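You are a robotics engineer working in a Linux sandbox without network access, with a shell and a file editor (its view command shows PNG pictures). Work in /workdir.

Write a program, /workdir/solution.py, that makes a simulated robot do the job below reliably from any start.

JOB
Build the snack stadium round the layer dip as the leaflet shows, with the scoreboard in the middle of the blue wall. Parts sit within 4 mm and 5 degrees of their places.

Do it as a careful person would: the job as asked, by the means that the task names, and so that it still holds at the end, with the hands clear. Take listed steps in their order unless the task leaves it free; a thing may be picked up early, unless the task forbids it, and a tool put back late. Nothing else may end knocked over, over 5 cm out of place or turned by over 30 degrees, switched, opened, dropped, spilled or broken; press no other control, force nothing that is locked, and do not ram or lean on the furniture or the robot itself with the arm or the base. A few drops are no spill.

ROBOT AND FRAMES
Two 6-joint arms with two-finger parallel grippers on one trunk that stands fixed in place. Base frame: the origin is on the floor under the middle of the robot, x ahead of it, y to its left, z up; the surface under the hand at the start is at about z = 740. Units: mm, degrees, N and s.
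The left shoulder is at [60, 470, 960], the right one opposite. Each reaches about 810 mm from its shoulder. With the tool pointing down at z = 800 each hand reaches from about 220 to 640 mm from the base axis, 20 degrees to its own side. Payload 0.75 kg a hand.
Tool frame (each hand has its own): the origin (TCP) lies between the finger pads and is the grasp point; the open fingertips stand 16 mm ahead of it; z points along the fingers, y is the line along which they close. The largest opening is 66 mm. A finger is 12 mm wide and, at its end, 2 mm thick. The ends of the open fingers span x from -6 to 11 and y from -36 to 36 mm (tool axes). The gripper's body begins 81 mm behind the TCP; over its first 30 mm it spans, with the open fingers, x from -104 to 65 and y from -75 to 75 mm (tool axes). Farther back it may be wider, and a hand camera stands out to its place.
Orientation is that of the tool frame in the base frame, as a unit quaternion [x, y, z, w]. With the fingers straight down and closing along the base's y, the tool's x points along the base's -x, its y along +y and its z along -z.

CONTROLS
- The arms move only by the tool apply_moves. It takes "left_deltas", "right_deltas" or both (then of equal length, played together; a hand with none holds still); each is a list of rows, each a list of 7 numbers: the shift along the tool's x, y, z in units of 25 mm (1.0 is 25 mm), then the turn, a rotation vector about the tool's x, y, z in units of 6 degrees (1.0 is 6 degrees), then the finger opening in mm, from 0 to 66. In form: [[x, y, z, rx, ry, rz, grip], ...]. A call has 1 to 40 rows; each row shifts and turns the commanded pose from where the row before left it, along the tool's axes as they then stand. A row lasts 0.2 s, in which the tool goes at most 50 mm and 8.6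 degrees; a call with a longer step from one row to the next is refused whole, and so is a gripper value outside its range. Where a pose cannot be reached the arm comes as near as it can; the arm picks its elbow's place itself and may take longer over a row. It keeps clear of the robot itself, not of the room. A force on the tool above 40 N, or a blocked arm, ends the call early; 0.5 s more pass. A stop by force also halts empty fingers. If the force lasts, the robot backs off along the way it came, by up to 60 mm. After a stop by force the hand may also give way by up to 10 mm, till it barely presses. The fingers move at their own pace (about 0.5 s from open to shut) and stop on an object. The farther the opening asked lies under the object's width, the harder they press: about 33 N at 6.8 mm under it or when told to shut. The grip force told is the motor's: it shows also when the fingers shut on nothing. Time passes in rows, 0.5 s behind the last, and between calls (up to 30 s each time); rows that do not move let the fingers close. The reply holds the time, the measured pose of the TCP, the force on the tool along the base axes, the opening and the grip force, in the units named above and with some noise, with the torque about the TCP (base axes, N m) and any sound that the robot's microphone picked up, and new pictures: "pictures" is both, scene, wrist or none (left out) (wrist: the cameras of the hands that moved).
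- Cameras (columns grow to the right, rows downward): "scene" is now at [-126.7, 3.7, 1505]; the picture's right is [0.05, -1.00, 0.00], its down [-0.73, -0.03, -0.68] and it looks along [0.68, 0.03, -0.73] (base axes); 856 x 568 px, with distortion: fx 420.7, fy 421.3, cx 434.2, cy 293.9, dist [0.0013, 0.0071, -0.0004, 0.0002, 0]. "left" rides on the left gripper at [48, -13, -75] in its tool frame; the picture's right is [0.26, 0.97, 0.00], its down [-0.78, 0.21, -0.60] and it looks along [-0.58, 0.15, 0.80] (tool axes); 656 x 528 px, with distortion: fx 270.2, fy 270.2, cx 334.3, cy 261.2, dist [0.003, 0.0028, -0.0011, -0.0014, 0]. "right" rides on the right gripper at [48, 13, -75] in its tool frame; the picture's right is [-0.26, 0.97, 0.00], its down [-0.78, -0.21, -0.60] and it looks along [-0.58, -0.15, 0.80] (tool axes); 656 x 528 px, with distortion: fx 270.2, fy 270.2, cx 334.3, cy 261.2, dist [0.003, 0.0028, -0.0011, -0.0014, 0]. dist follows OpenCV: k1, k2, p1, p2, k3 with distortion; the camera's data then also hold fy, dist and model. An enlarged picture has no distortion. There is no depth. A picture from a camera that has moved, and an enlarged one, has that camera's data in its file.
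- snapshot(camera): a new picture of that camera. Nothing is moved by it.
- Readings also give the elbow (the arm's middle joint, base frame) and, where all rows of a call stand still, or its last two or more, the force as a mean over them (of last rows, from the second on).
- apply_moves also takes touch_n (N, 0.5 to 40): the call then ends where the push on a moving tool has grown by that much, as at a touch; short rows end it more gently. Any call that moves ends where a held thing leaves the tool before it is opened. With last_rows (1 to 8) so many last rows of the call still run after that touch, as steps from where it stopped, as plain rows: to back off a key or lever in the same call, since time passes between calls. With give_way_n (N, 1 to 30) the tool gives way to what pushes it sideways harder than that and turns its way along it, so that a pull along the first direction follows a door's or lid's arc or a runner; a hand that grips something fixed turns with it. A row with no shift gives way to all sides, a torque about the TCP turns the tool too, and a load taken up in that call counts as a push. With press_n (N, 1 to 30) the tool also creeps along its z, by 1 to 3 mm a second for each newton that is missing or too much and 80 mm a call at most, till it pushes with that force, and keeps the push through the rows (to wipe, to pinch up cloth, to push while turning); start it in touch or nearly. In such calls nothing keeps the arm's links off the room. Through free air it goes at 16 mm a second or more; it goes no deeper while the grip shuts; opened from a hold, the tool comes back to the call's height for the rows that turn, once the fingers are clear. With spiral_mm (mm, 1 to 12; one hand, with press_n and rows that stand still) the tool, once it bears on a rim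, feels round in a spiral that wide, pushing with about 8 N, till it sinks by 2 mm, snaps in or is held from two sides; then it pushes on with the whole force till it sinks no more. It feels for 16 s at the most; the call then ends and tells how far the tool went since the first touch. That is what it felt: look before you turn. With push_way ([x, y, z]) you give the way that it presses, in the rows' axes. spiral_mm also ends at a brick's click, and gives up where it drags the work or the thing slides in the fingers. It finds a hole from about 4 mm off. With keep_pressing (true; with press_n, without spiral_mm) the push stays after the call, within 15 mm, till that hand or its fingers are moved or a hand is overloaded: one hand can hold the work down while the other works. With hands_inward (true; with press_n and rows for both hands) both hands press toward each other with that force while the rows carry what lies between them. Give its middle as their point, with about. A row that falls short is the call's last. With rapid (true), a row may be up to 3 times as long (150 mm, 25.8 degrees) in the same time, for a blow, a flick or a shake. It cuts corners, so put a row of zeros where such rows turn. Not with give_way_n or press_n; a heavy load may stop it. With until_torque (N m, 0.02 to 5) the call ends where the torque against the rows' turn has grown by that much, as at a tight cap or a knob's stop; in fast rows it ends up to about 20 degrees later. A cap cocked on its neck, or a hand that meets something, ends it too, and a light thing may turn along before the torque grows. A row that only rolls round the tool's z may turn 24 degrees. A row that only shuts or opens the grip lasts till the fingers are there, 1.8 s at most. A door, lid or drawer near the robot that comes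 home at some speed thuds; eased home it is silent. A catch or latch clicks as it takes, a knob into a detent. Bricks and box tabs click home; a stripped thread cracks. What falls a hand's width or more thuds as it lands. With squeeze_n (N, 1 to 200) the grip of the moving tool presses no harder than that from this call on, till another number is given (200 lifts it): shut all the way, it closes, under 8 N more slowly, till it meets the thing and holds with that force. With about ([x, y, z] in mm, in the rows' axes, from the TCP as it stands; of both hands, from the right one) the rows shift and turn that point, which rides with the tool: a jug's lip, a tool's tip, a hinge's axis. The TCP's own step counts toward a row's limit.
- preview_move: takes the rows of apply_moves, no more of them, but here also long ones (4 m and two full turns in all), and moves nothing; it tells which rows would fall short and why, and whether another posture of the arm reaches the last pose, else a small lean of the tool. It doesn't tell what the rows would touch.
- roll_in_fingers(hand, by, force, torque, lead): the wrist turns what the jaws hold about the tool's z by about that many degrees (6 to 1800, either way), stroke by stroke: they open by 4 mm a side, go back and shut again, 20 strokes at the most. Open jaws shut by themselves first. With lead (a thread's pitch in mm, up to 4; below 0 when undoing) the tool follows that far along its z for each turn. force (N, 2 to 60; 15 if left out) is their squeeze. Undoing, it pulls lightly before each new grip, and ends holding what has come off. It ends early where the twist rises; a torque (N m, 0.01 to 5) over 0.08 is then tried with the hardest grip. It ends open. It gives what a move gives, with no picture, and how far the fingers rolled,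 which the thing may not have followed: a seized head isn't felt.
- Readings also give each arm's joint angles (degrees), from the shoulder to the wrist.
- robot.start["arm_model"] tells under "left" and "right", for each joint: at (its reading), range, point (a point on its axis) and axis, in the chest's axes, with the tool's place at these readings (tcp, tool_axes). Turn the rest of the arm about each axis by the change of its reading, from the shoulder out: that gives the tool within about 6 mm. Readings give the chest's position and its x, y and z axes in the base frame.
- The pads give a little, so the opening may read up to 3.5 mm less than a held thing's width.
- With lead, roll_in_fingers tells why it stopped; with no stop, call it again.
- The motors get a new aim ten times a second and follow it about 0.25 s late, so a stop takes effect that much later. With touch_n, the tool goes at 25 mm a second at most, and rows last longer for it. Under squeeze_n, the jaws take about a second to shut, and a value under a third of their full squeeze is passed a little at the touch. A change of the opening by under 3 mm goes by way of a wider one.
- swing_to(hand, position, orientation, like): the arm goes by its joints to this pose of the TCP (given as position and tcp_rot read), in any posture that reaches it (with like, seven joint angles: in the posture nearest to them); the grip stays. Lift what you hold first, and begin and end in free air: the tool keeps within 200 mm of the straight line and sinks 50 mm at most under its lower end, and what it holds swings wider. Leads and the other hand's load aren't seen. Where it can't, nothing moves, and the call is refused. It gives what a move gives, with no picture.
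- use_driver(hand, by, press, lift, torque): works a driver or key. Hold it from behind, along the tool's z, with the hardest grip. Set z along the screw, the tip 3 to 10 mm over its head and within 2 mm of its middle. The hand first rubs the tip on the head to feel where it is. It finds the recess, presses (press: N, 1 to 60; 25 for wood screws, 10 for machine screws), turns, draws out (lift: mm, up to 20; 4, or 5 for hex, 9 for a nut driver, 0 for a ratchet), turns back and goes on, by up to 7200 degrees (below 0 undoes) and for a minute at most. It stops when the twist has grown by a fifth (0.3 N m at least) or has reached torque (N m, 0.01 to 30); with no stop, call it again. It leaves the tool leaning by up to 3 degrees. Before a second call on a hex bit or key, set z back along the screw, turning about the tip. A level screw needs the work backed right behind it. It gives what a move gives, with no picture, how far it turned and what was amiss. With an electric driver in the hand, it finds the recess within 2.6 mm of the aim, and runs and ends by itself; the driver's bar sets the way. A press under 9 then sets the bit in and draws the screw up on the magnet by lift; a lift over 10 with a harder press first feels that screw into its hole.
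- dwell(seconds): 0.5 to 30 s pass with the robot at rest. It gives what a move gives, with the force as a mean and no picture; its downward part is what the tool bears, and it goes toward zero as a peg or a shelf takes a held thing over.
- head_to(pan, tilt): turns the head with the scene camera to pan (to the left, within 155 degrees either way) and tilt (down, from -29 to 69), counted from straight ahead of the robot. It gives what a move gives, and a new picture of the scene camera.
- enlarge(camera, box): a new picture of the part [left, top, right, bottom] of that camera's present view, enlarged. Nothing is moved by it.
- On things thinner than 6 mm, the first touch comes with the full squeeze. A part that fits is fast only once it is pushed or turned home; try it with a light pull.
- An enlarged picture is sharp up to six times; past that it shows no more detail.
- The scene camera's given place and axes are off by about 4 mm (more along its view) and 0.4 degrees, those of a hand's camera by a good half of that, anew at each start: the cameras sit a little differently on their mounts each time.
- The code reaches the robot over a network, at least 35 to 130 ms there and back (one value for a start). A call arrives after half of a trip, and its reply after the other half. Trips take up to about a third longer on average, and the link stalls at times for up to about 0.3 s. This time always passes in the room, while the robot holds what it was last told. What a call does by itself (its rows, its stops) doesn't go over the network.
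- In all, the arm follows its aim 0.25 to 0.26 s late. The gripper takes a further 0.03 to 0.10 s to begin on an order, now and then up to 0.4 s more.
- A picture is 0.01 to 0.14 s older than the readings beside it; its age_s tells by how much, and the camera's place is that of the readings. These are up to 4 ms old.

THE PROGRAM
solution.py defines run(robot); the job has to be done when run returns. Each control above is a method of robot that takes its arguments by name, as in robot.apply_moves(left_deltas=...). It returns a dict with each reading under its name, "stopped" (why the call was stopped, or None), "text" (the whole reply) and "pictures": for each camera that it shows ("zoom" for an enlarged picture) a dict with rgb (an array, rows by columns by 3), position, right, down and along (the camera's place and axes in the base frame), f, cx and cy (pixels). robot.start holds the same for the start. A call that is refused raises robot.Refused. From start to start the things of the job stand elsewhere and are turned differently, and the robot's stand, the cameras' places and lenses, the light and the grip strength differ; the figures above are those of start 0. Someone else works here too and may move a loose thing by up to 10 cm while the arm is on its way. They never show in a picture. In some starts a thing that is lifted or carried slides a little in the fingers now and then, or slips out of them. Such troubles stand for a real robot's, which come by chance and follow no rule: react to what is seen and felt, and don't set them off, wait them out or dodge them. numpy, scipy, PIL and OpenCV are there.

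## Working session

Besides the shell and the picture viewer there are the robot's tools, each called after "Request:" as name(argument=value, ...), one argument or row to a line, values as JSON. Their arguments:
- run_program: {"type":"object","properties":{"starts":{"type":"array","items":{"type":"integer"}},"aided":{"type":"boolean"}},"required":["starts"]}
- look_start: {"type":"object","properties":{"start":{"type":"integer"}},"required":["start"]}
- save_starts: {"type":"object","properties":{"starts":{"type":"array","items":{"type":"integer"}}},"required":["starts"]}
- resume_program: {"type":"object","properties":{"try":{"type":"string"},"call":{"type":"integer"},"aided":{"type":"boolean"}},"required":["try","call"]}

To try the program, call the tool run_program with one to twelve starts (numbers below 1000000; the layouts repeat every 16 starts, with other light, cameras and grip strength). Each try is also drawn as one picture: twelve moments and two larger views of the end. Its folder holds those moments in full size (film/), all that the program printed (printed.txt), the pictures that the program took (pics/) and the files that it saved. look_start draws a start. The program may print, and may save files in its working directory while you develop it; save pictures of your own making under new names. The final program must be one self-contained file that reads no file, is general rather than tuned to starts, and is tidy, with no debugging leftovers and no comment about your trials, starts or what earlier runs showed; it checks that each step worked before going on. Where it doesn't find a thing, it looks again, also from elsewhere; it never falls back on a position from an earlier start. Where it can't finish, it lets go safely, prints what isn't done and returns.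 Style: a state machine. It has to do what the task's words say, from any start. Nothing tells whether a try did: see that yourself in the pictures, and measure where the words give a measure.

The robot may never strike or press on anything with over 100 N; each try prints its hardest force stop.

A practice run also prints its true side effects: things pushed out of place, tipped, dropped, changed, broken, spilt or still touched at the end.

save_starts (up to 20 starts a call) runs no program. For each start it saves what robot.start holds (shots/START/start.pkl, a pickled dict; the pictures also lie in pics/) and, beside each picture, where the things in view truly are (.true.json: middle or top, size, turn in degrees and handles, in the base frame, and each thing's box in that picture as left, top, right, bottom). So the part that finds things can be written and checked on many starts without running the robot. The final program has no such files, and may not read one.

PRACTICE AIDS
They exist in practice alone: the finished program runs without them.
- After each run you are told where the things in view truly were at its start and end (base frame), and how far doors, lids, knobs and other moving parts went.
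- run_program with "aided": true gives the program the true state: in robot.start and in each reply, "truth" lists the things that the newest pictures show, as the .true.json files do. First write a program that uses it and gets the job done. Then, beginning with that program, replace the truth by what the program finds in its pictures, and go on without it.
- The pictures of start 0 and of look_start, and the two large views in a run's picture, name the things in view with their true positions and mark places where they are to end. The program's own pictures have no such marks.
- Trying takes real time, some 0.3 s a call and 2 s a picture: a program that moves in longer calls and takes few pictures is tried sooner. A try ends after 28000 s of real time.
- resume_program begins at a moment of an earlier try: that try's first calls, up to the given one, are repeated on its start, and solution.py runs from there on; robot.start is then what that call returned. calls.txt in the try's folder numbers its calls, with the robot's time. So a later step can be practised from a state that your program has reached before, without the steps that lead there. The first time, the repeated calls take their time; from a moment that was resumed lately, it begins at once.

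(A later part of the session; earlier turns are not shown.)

```bash
cd /workdir; cat src/p3_*.py src/p3b*.py
```

```text
# ---------------------------------------------------------------------------
# Vision: fit the poses of known shapes, and of cameras, to the edges in pictures
# ---------------------------------------------------------------------------

class Frame:
    """A pose in its parent, free to move within the spread of its prior."""

    def __init__(self, prior, freedom=None, parent=None):
        self.prior, self.parent = prior, parent
        self.freedom = np.zeros((6, 0)) if freedom is None else freedom
        self.value = np.zeros(self.freedom.shape[1])
        self.covariance = self.freedom @ self.freedom.T

    @property
    def local(self):
        return nudged(self.prior, self.freedom @ self.value)

    @property
    def world(self):
        return self.local if self.parent is None else self.parent.world @ self.local

    @property
    def chain(self):
        return [self] + ([] if self.parent is None else self.parent.chain)


class Picture:
    def __init__(self, data, white=None):
        self.rgb = np.asarray(data["rgb"])
        self.focal = np.array([data["f"], data.get("fy") or data["f"]], float)
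        self.centre = np.array([data["cx"], data["cy"]], float) - PIXEL_CENTRE
        self.lens = np.zeros(5) if data.get("dist") is None else np.asarray(data["dist"], float)
        axes = np.column_stack([data["right"], data["down"], data["along"]])
        self.told = pose(data["position"], Rotation.from_matrix(axes).as_matrix())
        self.size = np.array(self.rgb.shape[1::-1])
        self.white = white_of(self.rgb) if white is None else white
        self.image = self.rgb.astype(np.float32) * (170 / self.white).astype(np.float32)
        self.clear_to = np.full(self.rgb.shape[:2], np.inf, np.float32)
        self.camera, self.arm = Frame(self.told), None

    def project(self, points):
        """Pixels of points that are given in the camera's frame."""
        flat = np.clip(points[..., :2] / np.maximum(points[..., 2:], 1.0), -3, 3)
        k1, k2, p1, p2, k3 = self.lens
        x, y = flat[..., 0], flat[..., 1]
        r = np.minimum(x * x + y * y, 4.0)
        gain = 1 + r * (k1 + r * (k2 + r * k3))
        bent = np.stack([x * gain + 2 * p1 * x * y + p2 * (r + 2 * x * x),
                         y * gain + 2 * p2 * x * y + p1 * (r + 2 * y * y)], -1)
        return bent * self.focal + self.centre

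    def pixels(self, points):
        return self.project(carry(inverse(self.camera.world), points))

    def on_plane(self, pixels, height):
        """Where the rays through pixels meet a level plane."""
        pixels = np.asarray(pixels, float)
        rays = np.concatenate([(pixels - self.centre) / self.focal, np.ones_like(pixels[..., :1])], -1)
        rays[..., :2] -= (self.project(rays * 100) - pixels) / self.focal
        eye = self.camera.world
        rays = rays @ eye[:3, :3].T
        return eye[:3, 3] + rays * (height - eye[2, 3]) / np.minimum(rays[..., 2:], -1e-3)

    def hide(self, pieces, margin):
        """Note how far the view is clear in front of convex pieces, each given by its corners."""
        depth = np.full_like(self.clear_to, np.inf)
        pieces = [carry(inverse(self.camera.world), corners) for corners in pieces]
        for points in sorted(pieces, key=lambda points: -points[:, 2].min()):
            front, back = points[points[:, 2] >= 4, None], points[points[:, 2] < 4]
            if len(front):
                cuts = front + (back - front) * (4 - front[..., 2:]) / (back - front)[..., 2:]
                points = np.vstack([front[:, 0], cuts.reshape(-1, 3)])
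                pixels = np.clip(points[:, :2] / points[:, 2:] * self.focal + self.centre, -3e4, 3e4)
                cv2.fillConvexPoly(depth, cv2.convexHull(np.rint(pixels).astype(np.int32)), points[:, 2].min())
        size = 2 * int(margin) + 1
        self.clear_to = np.minimum(self.clear_to, cv2.erode(depth, np.ones((size, size), np.uint8)))

    def shows(self, pixels, depth, margin=3):
        within = ((pixels >= margin) & (pixels < self.size - 1 - margin)).all(-1)
        index = np.clip(np.rint(pixels).astype(int), 0, self.size - 1)
        return within & (self.clear_to[index[..., 1], index[..., 0]] > depth)

    def sample(self, pixels):
        pixels = pixels.astype(np.float32)
        return cv2.remap(self.image, pixels[..., 0], pixels[..., 1], cv2.INTER_LINEAR,
                         borderMode=cv2.BORDER_REPLICATE)


PIXEL_CENTRE = 0.5
PALETTE = np.array(list(COLOURS.values()))


def white_of(rgb):
    """The colour of the table and the tiles: the commonest light grey of a picture."""
    pixels = rgb[::4, ::4].reshape(-1, 3).astype(float) + 1
    pixels = pixels[pixels.sum(1) > 0.6 * np.percentile(pixels.sum(1), 90)]
    tint = np.log(pixels[:, ::2] / pixels[:, 1:2])
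    centre = np.array([0.04, -0.08])
    for reach in (0.25, 0.12, 0.06):
        near = np.linalg.norm(tint - centre, axis=1) < reach
        if near.sum() < 50:
            break
        centre = np.median(tint[near], 0)
    return np.exp([centre[0], 0, centre[1]]) * np.median(pixels[near if near.any() else ~near, 1])


def likeness(colours, paint):
    """How much balanced colours look like paints (rows of the palette), from 0 to 1."""
    logs = np.log(colours + 8.0)
    red = (logs[..., 0] - logs[..., 1] - paint[..., 0]) / paint[..., 2]
    blue = (logs[..., 2] - logs[..., 1] - paint[..., 1]) / paint[..., 3]
    light = colours.max(-1) / 170
    beyond = np.maximum(paint[..., 4] / np.maximum(light, 1e-3), light / paint[..., 5])
    beyond = np.maximum(beyond - 1, 0) / 0.2
    return np.exp(-0.5 * ((red ** 2 + blue ** 2) / 2 + beyond ** 2))


def blocked(eye, points, solids):
    """Whether the line from the eye to each point passes through one of (boxes, pose)."""
    result = np.zeros(len(points), bool)
    for boxes, place in solids:
        into = inverse(place)
        origin = carry(into, eye)
        rays = carry(into, points) - origin
        rays = np.where(np.abs(rays) < 1e-9, 1e-9, rays)
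        outer = np.array([[boxes[:, 0].min(0), boxes[:, 1].max(0)]])
        near = np.flatnonzero(~result & pierced(origin, rays, outer))
        if len(near):
            result[near] = pierced(origin, rays[near], boxes)
    return result


def pierced(origin, rays, boxes):
    low = (boxes[:, 0] + 0.15 - origin) / rays[:, None]
    high = (boxes[:, 1] - 0.15 - origin) / rays[:, None]
    enter, leave = np.minimum(low, high).max(2), np.maximum(low, high).min(2)
    end = 1 - 1.0 / np.linalg.norm(rays, axis=1)[:, None]
    return ((enter < leave) & (leave > 0) & (enter < end)).any(1)


class Sight:
    """One shape, at the pose of a frame, as one picture should show it."""

    def __init__(self, picture, shape, frame, weight=1.0, most=260):
        self.picture, self.shape, self.frame = picture, shape, frame
        self.weight, self.most = weight, most
        self.count = 0
        self.agreement = 0.0

    def lay_out(self, solids):
        """Pick the samples that are in view, with their pixels and outward normals."""
        shape, picture, place = self.shape, self.picture, self.frame.world
        camera = picture.camera.world
        towards = unit(carry(inverse(place), camera[:3, 3]) - shape.point)
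        facing = np.array([(shape.first * towards).sum(1), (shape.second * towards).sum(1)])
        corner = shape.kind <= HORIZON
        crease = corner & (facing > 0.06).all(0)
        seen = np.where(corner, (facing > 0.06).any(0), (shape.kind == ROD) | (facing[0] > 0.1))
        seen &= ~(crease & ((shape.radius > 1.6) | (shape.kind == HORIZON)))
        out = unit(np.cross(shape.along, towards))
        lead = np.where((corner & ~crease)[:, None], shape.first + shape.second, shape.second)
        out *= np.where((out * lead).sum(1) < 0, -1, 1)[:, None]
        bulge = np.where(crease[:, None], (shape.first + shape.second) * 0.7071, out)
        points = carry(place, shape.point + bulge * shape.radius[:, None])
        local = carry(inverse(camera), points)
        pixels = picture.project(local)
        seen &= (local[:, 2] > 25) & picture.shows(pixels, local[:, 2]) & (np.abs((shape.along * towards).sum(1)) < 0.985)
        index = np.flatnonzero(seen)
        index = index[~blocked(camera[:3, 3], points[index], solids + [(shape.boxes, place)])]
        if len(index) > self.most:
            index = index[np.linspace(0, len(index) - 1, self.most).astype(int)]
        self.index, self.count = index, len(index)
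        self.points, self.pixels, self.crease = points[index], pixels[index], crease[index]
        self.depth = local[index, 2:]
        steps = [(picture.project(local[index] + 0.1 * camera[axis, :3]) - self.pixels) / 0.1
                 for axis in range(3)]
        motion = np.stack(steps, -1)
        tangent = np.einsum("nij,nj->ni", motion, shape.along[index] @ place[:3, :3].T)
        self.reach = np.clip(np.linalg.norm(tangent, axis=1) * 1.2, 1.0, 4.0)
        self.tangent = unit(tangent)
        normal = self.tangent[:, ::-1] * (1, -1)
        outward = np.einsum("nij,nj->ni", motion, out[index] @ place[:3, :3].T)
        self.normal = normal * np.where((normal * outward).sum(1) < 0, -1, 1)[:, None]
        self.gradient = np.einsum("ni,nij->nj", self.normal, motion)

    def jacobian(self, frames):
        """How the samples move along their normals with the free values of the frames."""
        blocks = []
        for frame in frames:
            sign = (frame in self.frame.chain) - (frame in self.picture.camera.chain)
            axes = np.eye(3) if frame.parent is None else frame.parent.world[:3, :3]
            moment = np.cross(self.points - frame.world[:3, 3], self.gradient)
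            blocks.append(sign * np.hstack([self.gradient @ axes, moment @ axes]) @ frame.freedom)
        return np.hstack(blocks) if blocks else np.zeros((self.count, 0))

    def find_edges(self, width, most=4):
        """The likeliest edges along each sample's normal: their offsets and merits."""
        picture = self.picture
        steps = np.arange(-width - 4, width + 5)
        line = self.pixels[:, None] + steps[:, None] * self.normal[:, None]
        aside = (self.tangent * self.reach[:, None])[:, None]
        profile = sum(picture.sample(line + k * aside) for k in np.linspace(-1, 1, 5)) / 5
        slope = np.linalg.norm(profile[:, 2:] - profile[:, :-2], axis=2)
        before, here, after = slope[:, 2:-4], slope[:, 3:-3], slope[:, 4:-2]
        peak = (here > before) & (here >= after)
        offset = steps[4:-4] + 0.5 * (before - after) / np.minimum(before + after - 2 * here, -1e-6)
        inner, outer = profile[:, 2:-6], profile[:, 6:-2]
        contrast = here / (np.maximum(inner.max(2), outer.max(2)) + 40)
        merit = peak * contrast ** 2 / (contrast ** 2 + 0.05 ** 2) * picture.shows(line[:, 4:-4], self.depth, 1)
        paint = PALETTE[self.shape.paint[self.index]][:, None]
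        within, beyond = likeness(inner, paint), likeness(outer, paint)
        brink = (self.shape.kind[self.index] == BRINK)[:, None]
        darker = outer.sum(2) < inner.sum(2)
        merit *= within * np.where(self.crease[:, None], 0.7 * beyond,
                                   np.where(brink, darker, 1 - 0.4 * beyond))
        best = np.argsort(-merit * (1 - 0.2 * np.abs(steps[4:-4]) / width), axis=1)[:, :most]
        return np.take_along_axis(offset, best, 1), np.take_along_axis(merit, best, 1)


def fit(sights, solids=(), search=True, rounds=3):
    """Move the free frames until the sights agree with their pictures.

    Solids are (shape, frame) pairs that may hide an edge."""
    frames = [f for s in sights for f in s.frame.chain + s.picture.camera.chain if len(f.value)]
    frames = list(dict.fromkeys(frames))
    ends = np.cumsum([len(f.value) for f in frames])
    for turn in range(rounds):
        wide = search and turn == 0
        for sight in sights:
            sight.lay_out([(s.boxes, f.world) for s, f in solids if f is not sight.frame])
        live = [s for s in sights if s.count]
        if not live or not frames:
            break
        jacobian = np.vstack([s.jacobian(frames) for s in live])
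        width = np.percentile(np.linalg.norm(jacobian, axis=1), 80) * 3 if wide else 4
        width = int(np.clip(width, 4, 70))
        found = [s.find_edges(width, 6 if width > 12 else 3) for s in live]
        offsets, merits = (np.vstack(part) for part in zip(*found))
        weights = np.concatenate([np.full(s.count, s.weight) for s in live])
        value = np.concatenate([f.value for f in frames])
        offsets = offsets + (jacobian @ value)[:, None]
        if width > 5:
            value = best_guess(jacobian, offsets, merits * weights[:, None], width)
        value, covariance, support = polish(jacobian, offsets, merits, weights, value)
        for frame, end in zip(frames, ends):
            own = slice(end - len(frame.value), end)
            frame.value = value[own]
            frame.covariance = frame.freedom @ covariance[own, own] @ frame.freedom.T
        for sight, share in zip(live, np.split(support, np.cumsum([s.count for s in live])[:-1])):
            sight.support, sight.agreement = share, share.mean()


def best_guess(jacobian, offsets, merits, width, count=160):
    """Let guesses from all over the prior slide onto edges, and return the best."""
    every = max(1, len(jacobian) // 220)
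    jacobian, offsets, merits = (a[::every].astype(np.float32) for a in (jacobian, offsets, merits))
    size = jacobian.shape[1]
    guesses = np.random.default_rng(0).normal(size=(count, size)).astype(np.float32) * 1.2
    guesses[:count // 4] *= 0.4
    guesses[0] = 0
    outer = (jacobian[:, :, None] * jacobian[:, None]).reshape(len(jacobian), -1)
    for stage, sigma in enumerate(np.geomspace(max(width / 6, 2.0), 1.2, 9).tolist()):
        miss = offsets - (guesses @ jacobian.T)[..., None]
        share = merits * np.exp(-0.5 * (miss / sigma) ** 2)
        score = share.max(2).sum(1) - 0.5 * (guesses ** 2).sum(1)
        if stage in (4, 6):
            kept = np.argsort(-score)[:len(guesses) // 2]
            guesses, miss, share, score = guesses[kept], miss[kept], share[kept], score[kept]
        share /= (share.sum(2, keepdims=True) + 0.15) * sigma ** 2 * 4
        normal = (share.sum(2) @ outer).reshape(-1, size, size) + np.eye(size, dtype=np.float32)
        pull = (share * miss).sum(2) @ jacobian - guesses
        guesses = guesses + np.linalg.solve(normal, pull[..., None])[..., 0]
    return guesses[np.argmax(score)].astype(float)


def polish(jacobian, offsets, merits, weights, value):
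    """Robust least squares on the nearest edges: values, their covariance, each sample's support."""
    for sigma in (1.8, 1.4, 1.1, 0.9, 0.8, 0.7):
        miss = offsets - (jacobian @ value)[:, None]
        share = merits * np.exp(-0.5 * (miss / sigma) ** 2)
        share *= weights[:, None] / (share.sum(1, keepdims=True) + 0.15)
        normal = (jacobian.T * share.sum(1)) @ jacobian + np.eye(len(value))
        value = value + np.linalg.solve(normal, (share * miss).sum(1) @ jacobian - value)
    support = (np.minimum(merits * 4, 1) * np.exp(-0.5 * (miss / 1.2) ** 2)).max(1)
    return value, np.linalg.inv(normal), support


# ---------------------------------------------------------------------------
# Search: find a shape anywhere on the table
# ---------------------------------------------------------------------------

TABLE = 740.0
TABLE_AREA = np.array([[230.0, -700.0], [850.0, 740.0]])


def badge_shown(picture, shape, place):
    """How clearly a picture shows the shape's badge, from 0 to 1."""
    if not shape.badge:
        return 1.0
    point, colour = shape.badge
    patch = picture.sample(picture.pixels(carry(place, point)) + np.mgrid[-4:5, -4:5].T)
    return min(1.0, 4 * (likeness(patch, np.array(COLOURS[colour])) > 0.6).mean())


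class Finder:
    """Maps of a picture's edges, by their direction and the colour on their inner side."""

    CELL, WAYS, ZONE, STRIDE = 3, 16, 210.0, 5.0

    def __init__(self, picture):
        self.picture = picture
        image = cv2.GaussianBlur(picture.image, (0, 0), 0.7)
        dx, dy = (cv2.Sobel(image, cv2.CV_32F, *order, scale=0.25) for order in ((1, 0), (0, 1)))
        xx, yy, xy = (cv2.transform(a, np.ones((1, 3))) for a in (dx * dx, dy * dy, dx * dy))
        contrast = np.sqrt(xx + yy) / (image.max(2) + 40)
        rows, columns = np.nonzero((contrast > 0.05) & (contrast > 0.6 * cv2.dilate(contrast, np.ones((3, 3)))))
        angle = 0.5 * np.arctan2(2 * xy, xx - yy)[rows, columns]
        self.angle = np.r_[angle, angle + np.pi]
        self.strength = np.tile(1 / (1 + (0.05 / contrast[rows, columns]) ** 2), 2)
        self.pixels = np.tile(np.column_stack([columns, rows]), (2, 1))
        step = np.rint(2.2 * np.column_stack([np.cos(self.angle), np.sin(self.angle)])).astype(int)
        self.inner, self.outer = (picture.image[tuple(np.clip(self.pixels + s * step, 0, picture.size - 1).T[::-1])]
                                  for s in (-1, 1))
        self.size = picture.size // self.CELL + 1
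        self.maps = np.zeros((len(PALETTE), self.WAYS, *self.size[::-1]), np.uint8)

    def prepare(self, paint):
        if self.maps[paint].any():
            return
        merit = self.strength * likeness(self.inner, PALETTE[paint]) * (1 - 0.4 * likeness(self.outer, PALETTE[paint]))
        order = np.argsort(merit)[-np.count_nonzero(merit > 0.05) - 1:]
        columns, rows = (self.pixels[order] // self.CELL).T
        for lead in (0.25, 0.75):
            layer = np.zeros_like(self.maps[paint])
            way = np.floor(self.angle[order] * self.WAYS / (2 * np.pi) + lead).astype(int) % self.WAYS
            layer[way, rows, columns] = 255 * merit[order]
            self.maps[paint] = np.maximum(self.maps[paint], layer)
        for layer in self.maps[paint]:
            layer[:] = np.maximum(layer, 0.85 * cv2.dilate(layer, np.ones((3, 3))))

    def guesses(self, shape, rest, period, most, area=TABLE_AREA):
        """The likeliest poses of a shape that rests in one way, best first."""
        for paint in set(shape.paint):
            self.prepare(paint)
        size = np.ptp(carry(rest, shape.corners)[:, :2], axis=0).max()
        yaws = np.linspace(0, period, int(period / np.clip(700 / size, 2.5, 15)), endpoint=False)
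        steps = np.arange(-self.ZONE / 2, self.ZONE / 2, self.STRIDE)
        shifts = np.array([(x, y, 0) for x in steps for y in steps], np.float32)
        into, found = inverse(self.picture.camera.world), []
        for x, y in itertools.product(*(np.arange(low + self.ZONE / 2, high + self.ZONE / 2, self.ZONE) for low, high in area.T)):
            for yaw in yaws:
                place = upright(x, y, TABLE, yaw) @ rest
                sight = Sight(self.picture, shape, Frame(place), most=50)
                sight.lay_out([])
                if sight.count < 15:
                    continue
                points = carry(into, sight.points).astype(np.float32).T[..., None] \
                    + (into[:3, :3] @ shifts.T).astype(np.float32)[:, None]
                columns, rows = (np.clip((points[k] / points[2] * float(self.picture.focal[k]) + float(self.picture.centre[k]))
                                         / self.CELL, 0, self.size[k] - 1).astype(np.int32) for k in (0, 1))
                ways = np.rint(np.arctan2(*sight.normal.T[::-1]) * self.WAYS / (2 * np.pi)).astype(int) % self.WAYS
                layers = (shape.paint[sight.index] * self.WAYS + ways) * self.size[1]
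                scores = self.maps.ravel()[(layers[:, None] + rows) * self.size[0] + columns].mean(0) / 255
                if scores.max() < 0.015:
                    break
                grid = scores.reshape(len(steps), -1)
                for k in np.flatnonzero((grid == cv2.dilate(grid, np.ones((7, 7)))) & (grid > 0.15)):
                    found.append((scores[k], shifted(place, shifts[k]), yaw))
        kept = []
        for score, place, yaw in sorted(found, key=lambda entry: -entry[0]):
            if len(kept) == most:
                break
            known = any(np.linalg.norm(place[:2, 3] - other[:2, 3]) < 14 and abs(wrapped(yaw - turn, period)) < 25
                        for _, other, turn in kept)
            if not known and badge_shown(self.picture, shape, place) > 0:
                kept.append((score, place, yaw))
        return [place for _, place, _ in kept]
```

```bash
cd /workdir; cat src/p4_*.py src/p4b*.py src/p5_*.py
```

```text
# ---------------------------------------------------------------------------
# The arms' kinematics
# ---------------------------------------------------------------------------

TOOL_AXES = np.array([[0.0, 0, 1], [0, 1, 0], [-1, 0, 0]])
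JOINTS = [0, 1, 3, 4, 5, 6]


def turn_about(axis, angle):
    """Rotations about x, y or z for an angle or an array of angles."""
    one, two = (axis + 1) % 3, (axis + 2) % 3
    result = np.zeros(np.shape(angle) + (3, 3))
    result[..., axis, axis] = 1
    result[..., one, one] = result[..., two, two] = np.cos(angle)
    result[..., two, one] = np.sin(angle)
    result[..., one, two] = -np.sin(angle)
    return result


class Linkage:
    """Waist, shoulder, elbow, forearm roll, wrist pitch and twist, in radians."""

    def __init__(self, start, hand):
        model = start["arm_model"][hand]
        chest = pose(start["chest position"], np.array(start["chest axes"]).T)
        points = carry(chest, model["point"])
        self.shoulder, elbow, wrist = points[1], points[3], points[5]
        self.home = chest @ pose(model["tcp"], Rotation.from_matrix(np.array(model["tool_axes"]).T).as_matrix())
        self.upper = np.linalg.norm(elbow - self.shoulder)
        self.fore = np.linalg.norm(wrist - elbow)
        self.hand = np.linalg.norm(self.home[:3, 3] - wrist)
        side = np.sign(model["axis"][0][2])
        self.sign = np.array([side, 1, 1, side, 1, side])
        self.kink = np.arcsin((elbow - self.shoulder)[2] / self.upper) + model["at"][1] * DEG
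        self.limits = np.sort(np.array(model["range"])[JOINTS] * self.sign[:, None]) * DEG

    def angles(self, reading):
        return np.array(reading)[JOINTS] * self.sign * DEG

    def links(self, q):
        """The tool's pose, and a point on each joint's axis with that axis."""
        waist = turn_about(2, q[0])
        upper = waist @ turn_about(1, q[1] - self.kink)
        fore = waist @ turn_about(1, q[1] + q[2] - np.pi / 2)
        rolled = fore @ turn_about(0, q[3])
        pitched = rolled @ turn_about(1, q[4])
        elbow = self.shoulder + self.upper * upper[:, 0]
        wrist = elbow + self.fore * fore[:, 0]
        tool = pose(wrist + self.hand * pitched[:, 0], pitched @ turn_about(0, q[5]) @ TOOL_AXES)
        points = np.array([self.shoulder, self.shoulder, elbow, wrist, wrist, wrist])
        return tool, points, np.array([Z, waist[:, 1], waist[:, 1], fore[:, 0], rolled[:, 1], pitched[:, 0]])

    def forward(self, q):
        return self.links(q)[0]

    def jacobian(self, q, at=None):
        tool, points, axes = self.links(q)
        return np.vstack([np.cross(axes, (tool[:3, 3] if at is None else at) - points).T, axes.T])

    def solve(self, tool):
        """Joint angles for a pose or an array of poses; NaN where the arm is too short."""
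        reach = tool[..., :3, 3] - self.hand * tool[..., :3, 2] - self.shoulder
        out, up = np.hypot(reach[..., 0], reach[..., 1]), reach[..., 2]
        span = np.hypot(out, up)
        cosine = (self.upper ** 2 + span ** 2 - self.fore ** 2) / (2 * self.upper * span)
        rise = np.arctan2(up, out) + np.arccos(np.where(np.abs(cosine) < 1, cosine, np.nan))
        dip = np.arctan2(self.upper * np.sin(rise) - up, out - self.upper * np.cos(rise))
        waist = np.arctan2(reach[..., 1], reach[..., 0])
        fore = turn_about(2, waist) @ turn_about(1, dip)
        rest = np.swapaxes(fore, -1, -2) @ tool[..., :3, :3] @ TOOL_AXES.T
        return np.stack([waist, self.kink - rise, dip + np.pi / 2 - self.kink + rise,
                         np.arctan2(rest[..., 1, 0], -rest[..., 2, 0]),
                         np.arccos(np.clip(rest[..., 0, 0], -1, 1)),
                         np.arctan2(rest[..., 0, 1], rest[..., 0, 2])], -1)

    def read(self, reply, hand):
        """The joint angles that best agree with all of a reply's rounded readings."""
        told = self.angles(reply[hand + "_joint angles"])
        tool = pose(reply[hand + "_position"], Rotation.from_quat(reply[hand + "_tcp_rot"]).as_matrix())
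        weight = np.r_[np.full(3, 1 / 0.1), np.full(3, 1 / (0.05 * DEG))]
        rows = np.vstack([self.jacobian(told) * weight[:, None], np.eye(6) / (0.04 * DEG)])
        miss = np.r_[twist_between(self.forward(told), tool) * weight, np.zeros(6)]
        return told + np.linalg.lstsq(rows, miss, rcond=None)[0]


def tool_turn(heading, tilt=0.0):
    """Fingers down, closing across the heading, and swung towards the heading by the tilt."""
    return turn_about(2, np.multiply(heading, DEG)) @ turn_about(1, np.multiply(tilt, -DEG)) @ np.diag([-1.0, 1, -1])


def row_between(a, b, grip):
    step = inverse(a) @ b
    return [*(step[:3, 3] / 25).tolist(), *(rotation_vector(step) / DEG / 6).tolist(), float(grip)]


# ---------------------------------------------------------------------------
# The gripper's outline, in the tool's frame, and gaps between boxes
# ---------------------------------------------------------------------------

WIDEST = 66.0
FAR = 25.0

# Sections through a finger: z, its range in x, and its range in y outside the pad.
FINGER = np.array([[-80, -23, 21, 4, 40], [-65, -24, 23, 4, 33], [-57, -27, 29, 3.5, 30], [-50, -25, 28, 3, 28],
                   [-40, -20, 21, 2.5, 24], [-10, -11, 13.5, 0.5, 12], [16.5, -3, 7, 0, 2.5]])
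FINGER_CUTS = [-80, -57, -40, -28, -18, -10, -3, 4, 11, 16.5]


def corners_of(block):
    return np.array(list(itertools.product(*np.transpose(block))), float)


def finger_pieces(width):
    """Convex pieces of both fingers, each as the eight corners of a warped box."""
    return [np.array([(x, side * (width / 2 + y), z) for z, *spans in pair for x in spans[:2] for y in spans[2:]])
            for side in (-1, 1) for pair in zip(FINGER, FINGER[1:])]


def finger_boxes(width):
    back, front, inner, outer = (np.interp(FINGER_CUTS, FINGER[:, 0], column) for column in FINGER.T[1:])
    boxes = np.stack([np.column_stack([pick(x[:-1], x[1:]), pick(y[:-1], y[1:]) + width / 2, z]) for pick, x, y, z in
                      ((np.minimum, back, inner, FINGER_CUTS[:-1]), (np.maximum, front, outer, FINGER_CUTS[1:]))], 1)
    return np.vstack([boxes, np.sort(boxes * (1, -1, 1), 1)])


def body_boxes(side=None):
    """The rail, the neck, the wrist, the bulky mount and the hand camera, of one hand or of either."""
    camera = (-26, 26) if side is None else sorted((-side, -side * 26))
    return np.array([[(-37, -77, -103), (29, 77, -74)], [(-38, -28, -175), (24, 28, -103)],
                     [(-38, -42, -232), (34, 42, -175)], [(-113, -25, -143), (-38, 25, -95)],
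                     [(29, camera[0], -94), (63, camera[1], -71)]], float)


def hand_boxes(width, side=None):
    return np.vstack([finger_boxes(width), body_boxes(side)])


def lowest(boxes, places):
    """The height of the lowest corner of some boxes, for each of their poses."""
    up = places[..., 2, :3]
    return places[..., 2, 3] + (up @ boxes.mean(1).T - np.abs(up) @ np.ptp(boxes, axis=1).T / 2).min(-1)


class Solids:
    """Things to keep clear of, given as pairs of boxes and their pose."""

    def __init__(self, items):
        self.items = list(items)
        self.half = np.vstack([np.ptp(boxes, axis=1) / 2 for boxes, _ in self.items])
        self.axes = np.vstack([np.tile(place[:3, :3], (len(boxes), 1, 1)) for boxes, place in self.items])
        middle = np.vstack([carry(place, boxes.mean(1)) for boxes, place in self.items])
        self.middle = np.einsum("ki,kij->kj", middle, self.axes)
        self.into = self.axes.transpose(1, 0, 2).reshape(3, -1)

    def gap(self, boxes, places):
        """The least gap to some boxes for each of their poses, up to FAR; negative where they overlap."""
        places = np.reshape(places, (-1, 4, 4))
        half = np.ptp(boxes, axis=1) / 2
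        middles = boxes.mean(1) @ places[:, :3, :3].transpose(0, 2, 1) + places[:, None, :3, 3]
        offsets = (middles @ self.into).reshape(*middles.shape[:2], *self.middle.shape) - self.middle
        outside = np.maximum(np.abs(offsets) - self.half, 0)
        reach = (np.linalg.norm(half, axis=1)[:, None] + FAR) ** 2
        which, mine, theirs = np.nonzero(np.einsum("mnkj,mnkj->mnk", outside, outside) < reach)
        t, a, b = offsets[which, mine, theirs], self.half[theirs], half[mine]
        turn = self.axes[theirs].transpose(0, 2, 1) @ places[which, :3, :3]
        size, one, two = np.abs(turn), [1, 2, 0], [2, 0, 1]
        their_faces = np.abs(t) - a - np.einsum("nij,nj->ni", size, b)
        my_faces = np.abs(np.einsum("ni,nij->nj", t, turn)) - b - np.einsum("ni,nij->nj", a, size)
        edges = (np.abs(t[:, two, None] * turn[:, one] - t[:, one, None] * turn[:, two])
                 - a[:, one, None] * size[:, two] - a[:, two, None] * size[:, one]
                 - b[:, None, one] * size[:, :, two] - b[:, None, two] * size[:, :, one])
        edges = np.where(size < 0.999, edges / np.sqrt(np.maximum(1 - size ** 2, 1e-6)), -np.inf)
        result = np.full(len(places), FAR)
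        np.minimum.at(result, which, np.hstack([their_faces, my_faces, edges.reshape(-1, 9)]).max(1))
        return result


# ---------------------------------------------------------------------------
# An arm: its calibration, its friction and its moves
# ---------------------------------------------------------------------------

# Expected sizes of the joints' offsets, their sag for each N m, the camera's slip on its mount,
# the shift and tilt of the arm's stand, and the errors in the two long links.
ERROR_SIZES = np.r_[np.array([1, 1, 1.5, 2, 2, 3]) * DEG, np.array([0, 0.1, 0.2, 0.4, 0.4, 0]) * DEG,
                    np.full(3, 1.5), np.full(3, 0.25 * DEG), (7.0, 7.0, 4.0), np.array([0.6, 0.6, 0]) * DEG,
                    np.full(2, 1.5)]
ROW_LIMIT = (49.0, 8.4)
FINEST_STEP = np.array([0.015, 0.015, 0.02, 0.04, 0.04, 0.08]) * DEG


class Setback(Exception):
    """A step did not work out."""


class Arm:
    def __init__(self, robot, hand):
        self.robot, self.hand = robot, hand
        self.side = 1 if hand == "left" else -1
        self.linkage = Linkage(robot.start, hand)
        first = Picture(robot.start["pictures"][hand])
        self.white = first.white
        self.mount = inverse(self.linkage.home) @ first.told
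        self.assume(np.zeros(len(ERROR_SIZES)))
        self.grip = 66.0
        self.load = 0.0
        self.note(robot.start)
        self.aim = self.q.copy()
        self.parked = pose((330, 640 * self.side, 1100), tool_turn(0))
        self.learned = np.zeros((2, 6))

    def note(self, reply):
        self.reply = reply
        self.q = self.linkage.read(reply, self.hand)
        self.width = reply[self.hand + "_gripper_width"]

    def torques(self, q):
        """The pull of gravity on each joint, in N m."""
        tool, points, axes = self.linkage.links(q)
        masses = ((0.4 * points[1] + 0.6 * points[2], 0.8, 2), (0.5 * (points[2] + points[3]), 0.85, 3),
                  (points[3] + 80 * tool[:3, 2], 0.85, 6), (tool[:3, 3], self.load, 6))
        result = np.zeros(6)
        for place, mass, count in masses:
            lever = place - points[:count]
            result[:count] += (lever[:, 0] * axes[:count, 1] - lever[:, 1] * axes[:count, 0]) * mass * 9.81e-3
        return result

    def assume(self, errors):
        self.errors = errors
        self.eye = nudged(self.mount, errors[12:18])
        shoulder = pose(self.linkage.shoulder)
        self.stand = nudged(shoulder, errors[18:24]) @ inverse(shoulder)
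        self.model = copy.copy(self.linkage)
        self.model.upper += errors[24]
        self.model.fore += errors[25]

    def bend(self, q):
        return self.errors[:6] + self.errors[6:12] * self.torques(q)

    def pose_at(self, q):
        """Where the tool truly is when the motors read q."""
        return self.stand @ self.model.forward(q + self.bend(q))

    def angles_for(self, tool):
        q = self.model.solve(inverse(self.stand) @ tool)
        return q - self.bend(q - self.errors[:6])

    @property
    def world(self):
        return self.pose_at(self.q)

    def link_solids(self, q):
        """The forearm and the upper arm, each as a box and its pose."""
        _, joints, axes = self.model.links(q + self.errors[:6])
        solids = []
        for a, b, half in ((joints[3], joints[2], 34), (joints[2], joints[1], 70)):
            along = unit(b - a)
            frame = pose(a, np.column_stack([np.cross(axes[1], along), axes[1], along]))
            solids.append((box(half, 45, (-25, np.linalg.norm(b - a) + 30))[None], self.stand @ frame))
        return solids

    def solids(self):
        return [(hand_boxes(self.width, self.side), self.world), *self.link_solids(self.q)]

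    def finger_pieces(self):
        return [carry(self.world, piece) for piece in finger_pieces(self.width)]

    def pieces(self):
        """Convex pieces of the fingers, the hand and the two long links, in the world."""
        solids = [(body_boxes(self.side), self.world), *self.link_solids(self.q)]
        return self.finger_pieces() + [carry(place, corners_of(block)) for boxes, place in solids for block in boxes]

    def strain(self, tools):
        """How awkward poses are for the arm: 0 for easy ones, infinite for those it cannot take."""
        q = (self.model.solve(inverse(self.stand) @ tools) - self.errors[:6]) / DEG
        wrist = tools[..., :2, 3] - self.linkage.hand * tools[..., :2, 2] - self.linkage.shoulder[:2]
        bend = q[..., 2] - 90 + self.linkage.kink / DEG
        needs = np.array([(42 - bend) / 27, (35 - q[..., 4]) / 23, (q[..., 4] - 108) / 14, (np.abs(q[..., 3]) - 80) / 55,
                          (np.abs(q[..., 5]) - 145) / 24, (230 - np.linalg.norm(wrist, axis=-1)) / 70,
                          (np.abs(q[..., 1] + 17) - 76) / 10])
        return np.where((needs < 1).all(0), 4 * (np.maximum(needs, 0) ** 3).sum(0), np.inf)

    def calibrate(self, views):
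        """Fit the arm's errors to views: (angles, the camera's pose as seen, its covariance)."""
        slack = np.diag(np.r_[np.full(3, 0.15), np.full(3, 0.04 * DEG)] ** 2)
        weights = [np.linalg.inv(np.linalg.cholesky(0.1 * covariance + slack)) for _, _, covariance in views]

        def misses(values):
            self.assume(values * ERROR_SIZES)
            return np.concatenate([weight @ twist_between(self.pose_at(q) @ self.eye, camera)
                                   for (q, camera, _), weight in zip(views, weights)] + [values])

        values = least_squares(misses, np.zeros(len(ERROR_SIZES)), max_nfev=8).x
        return np.linalg.norm(misses(values)[:6 * len(views)].reshape(-1, 6), axis=1)

    def band(self, q):
        """How far the aim must lie below and above each joint for it to move."""
        pull = self.torques(q)
        half = np.array([0.14, 0.12 + 0.10 * abs(pull[1]), 0.40, 0.2, 0.2, 0.16])
        middle = -pull * np.array([0, 0.04, 0.04, 0.1, 0.1, 0])
        return np.array([middle - half, middle + half]) * DEG + self.learned

    def sync(self, q):
        """Swing to these angles, which also makes the robot's aim known."""
        tool = self.linkage.forward(q)
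        like = np.insert(q * self.linkage.sign / DEG, 2, 0.0)
        self.note(self.robot.swing_to(hand=self.hand, position=tool[:3, 3].tolist(), like=like.tolist(),
                                      orientation=Rotation.from_matrix(tool[:3, :3]).as_quat().tolist()))
        self.aim = q.copy()

    def rows(self, aims):
        rows, last = [], self.aim
        for aim in aims:
            count = 1
            while True:
                tools = [self.linkage.forward(q) for q in np.linspace(last, aim, count + 1)]
                if all((np.array(gap_between(a, b)) < ROW_LIMIT).all() for a, b in zip(tools, tools[1:])):
                    break
                count += 1
            rows += [row_between(a, b, self.grip) for a, b in zip(tools, tools[1:])]
            last = aim
        return rows

    def send(self, aims):
        """Play aims for the joints; after an early stop the robot's aim is unknown."""
        rows = self.rows(aims)
        while rows:
            part, rows = rows[:40], rows[40:]
            self.note(self.robot.apply_moves(**{self.hand + "_deltas": part}, pictures="none"))
            if self.reply["stopped"]:
                self.aim = None
                raise Setback(f"the {self.hand} arm stopped: {self.reply['stopped']}")
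        self.aim = aims[-1].copy()

        self.grip = opening
        self.send([self.aim] * 2)

    def relax(self):
        """Stop pressing, without moving."""
        self.send([self.q + self.band(self.q).mean(0)])

    def follow(self, path, learn=True):
        """Go through joint angles, with the aim leading each joint by its friction."""
        start, aims = self.q, []
        last, lead, way = self.q, self.aim - self.q, np.zeros(6)
        for q in path:
            low, high = self.band(q)
            moving = np.abs(q - last) > FINEST_STEP
            way, last = np.where(moving, np.sign(q - last), way), np.where(moving, q, last)
            lead = np.where(way > 0, high, np.where(way < 0, low, lead))
            aims.append(last + lead)
        self.send(aims)
        if learn:
            stuck = (self.q - start) * way < FINEST_STEP / 2
            short = np.clip(last - self.q + stuck * way * FINEST_STEP, -0.5 * DEG, 0.5 * DEG)
            self.learned = np.clip(self.learned + np.array([way < 0, way > 0]) * short, -1.2 * DEG, 1.2 * DEG)

    def paced(self, corners, speed=1.0):
        """Rows along a line through joint angles that start and end gently."""
        corners = np.array([self.q, *corners])
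        fine = np.concatenate([np.linspace(a, b, 8, endpoint=False) for a, b in zip(corners, corners[1:])]
                              + [corners[-1:]])
        tools = [self.linkage.forward(q) for q in fine]
        steps = [(np.array(gap_between(a, b)) / ROW_LIMIT).max() / 0.85 for a, b in zip(tools, tools[1:])]
        run = np.r_[0, np.cumsum(steps)] + 1e-9 * np.arange(len(fine))
        marks = [run[-1]]
        while marks[-1] > 0:
            marks.append(marks[-1] - min(speed, 0.03 + 1.2 * (run[-1] - marks[-1]), 0.25 + 0.5 * marks[-1]))
        return np.column_stack([np.interp(marks[-2::-1] + marks[:1], run, joint) for joint in fine.T])

    def swing(self, corners, speed=1.0):
        if not np.isfinite(corners).all():
            raise Setback(f"the {self.hand} arm cannot reach that far")
        self.follow(self.paced(corners, speed))

    def line(self, *tools, speed=0.3):
        """Go through poses in straight lines."""
        path = []
        for start, end in zip((self.world, *tools), tools):
            twist = twist_between(start, end)
            count = int(np.linalg.norm(twist[:3]) / 15) + 1
            path += [self.angles_for(nudged(start, twist * k / count)) for k in range(1, count + 1)]
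        self.swing(path, speed)

    def settle(self, tool, tolerance, tries=3):
        """Correct in free air till the tool is within a tolerance, in mm and degrees."""
        for _ in range(tries):
            if max(gap_between(self.world, tool)) > tolerance:
                self.line(tool, speed=0.2)
```

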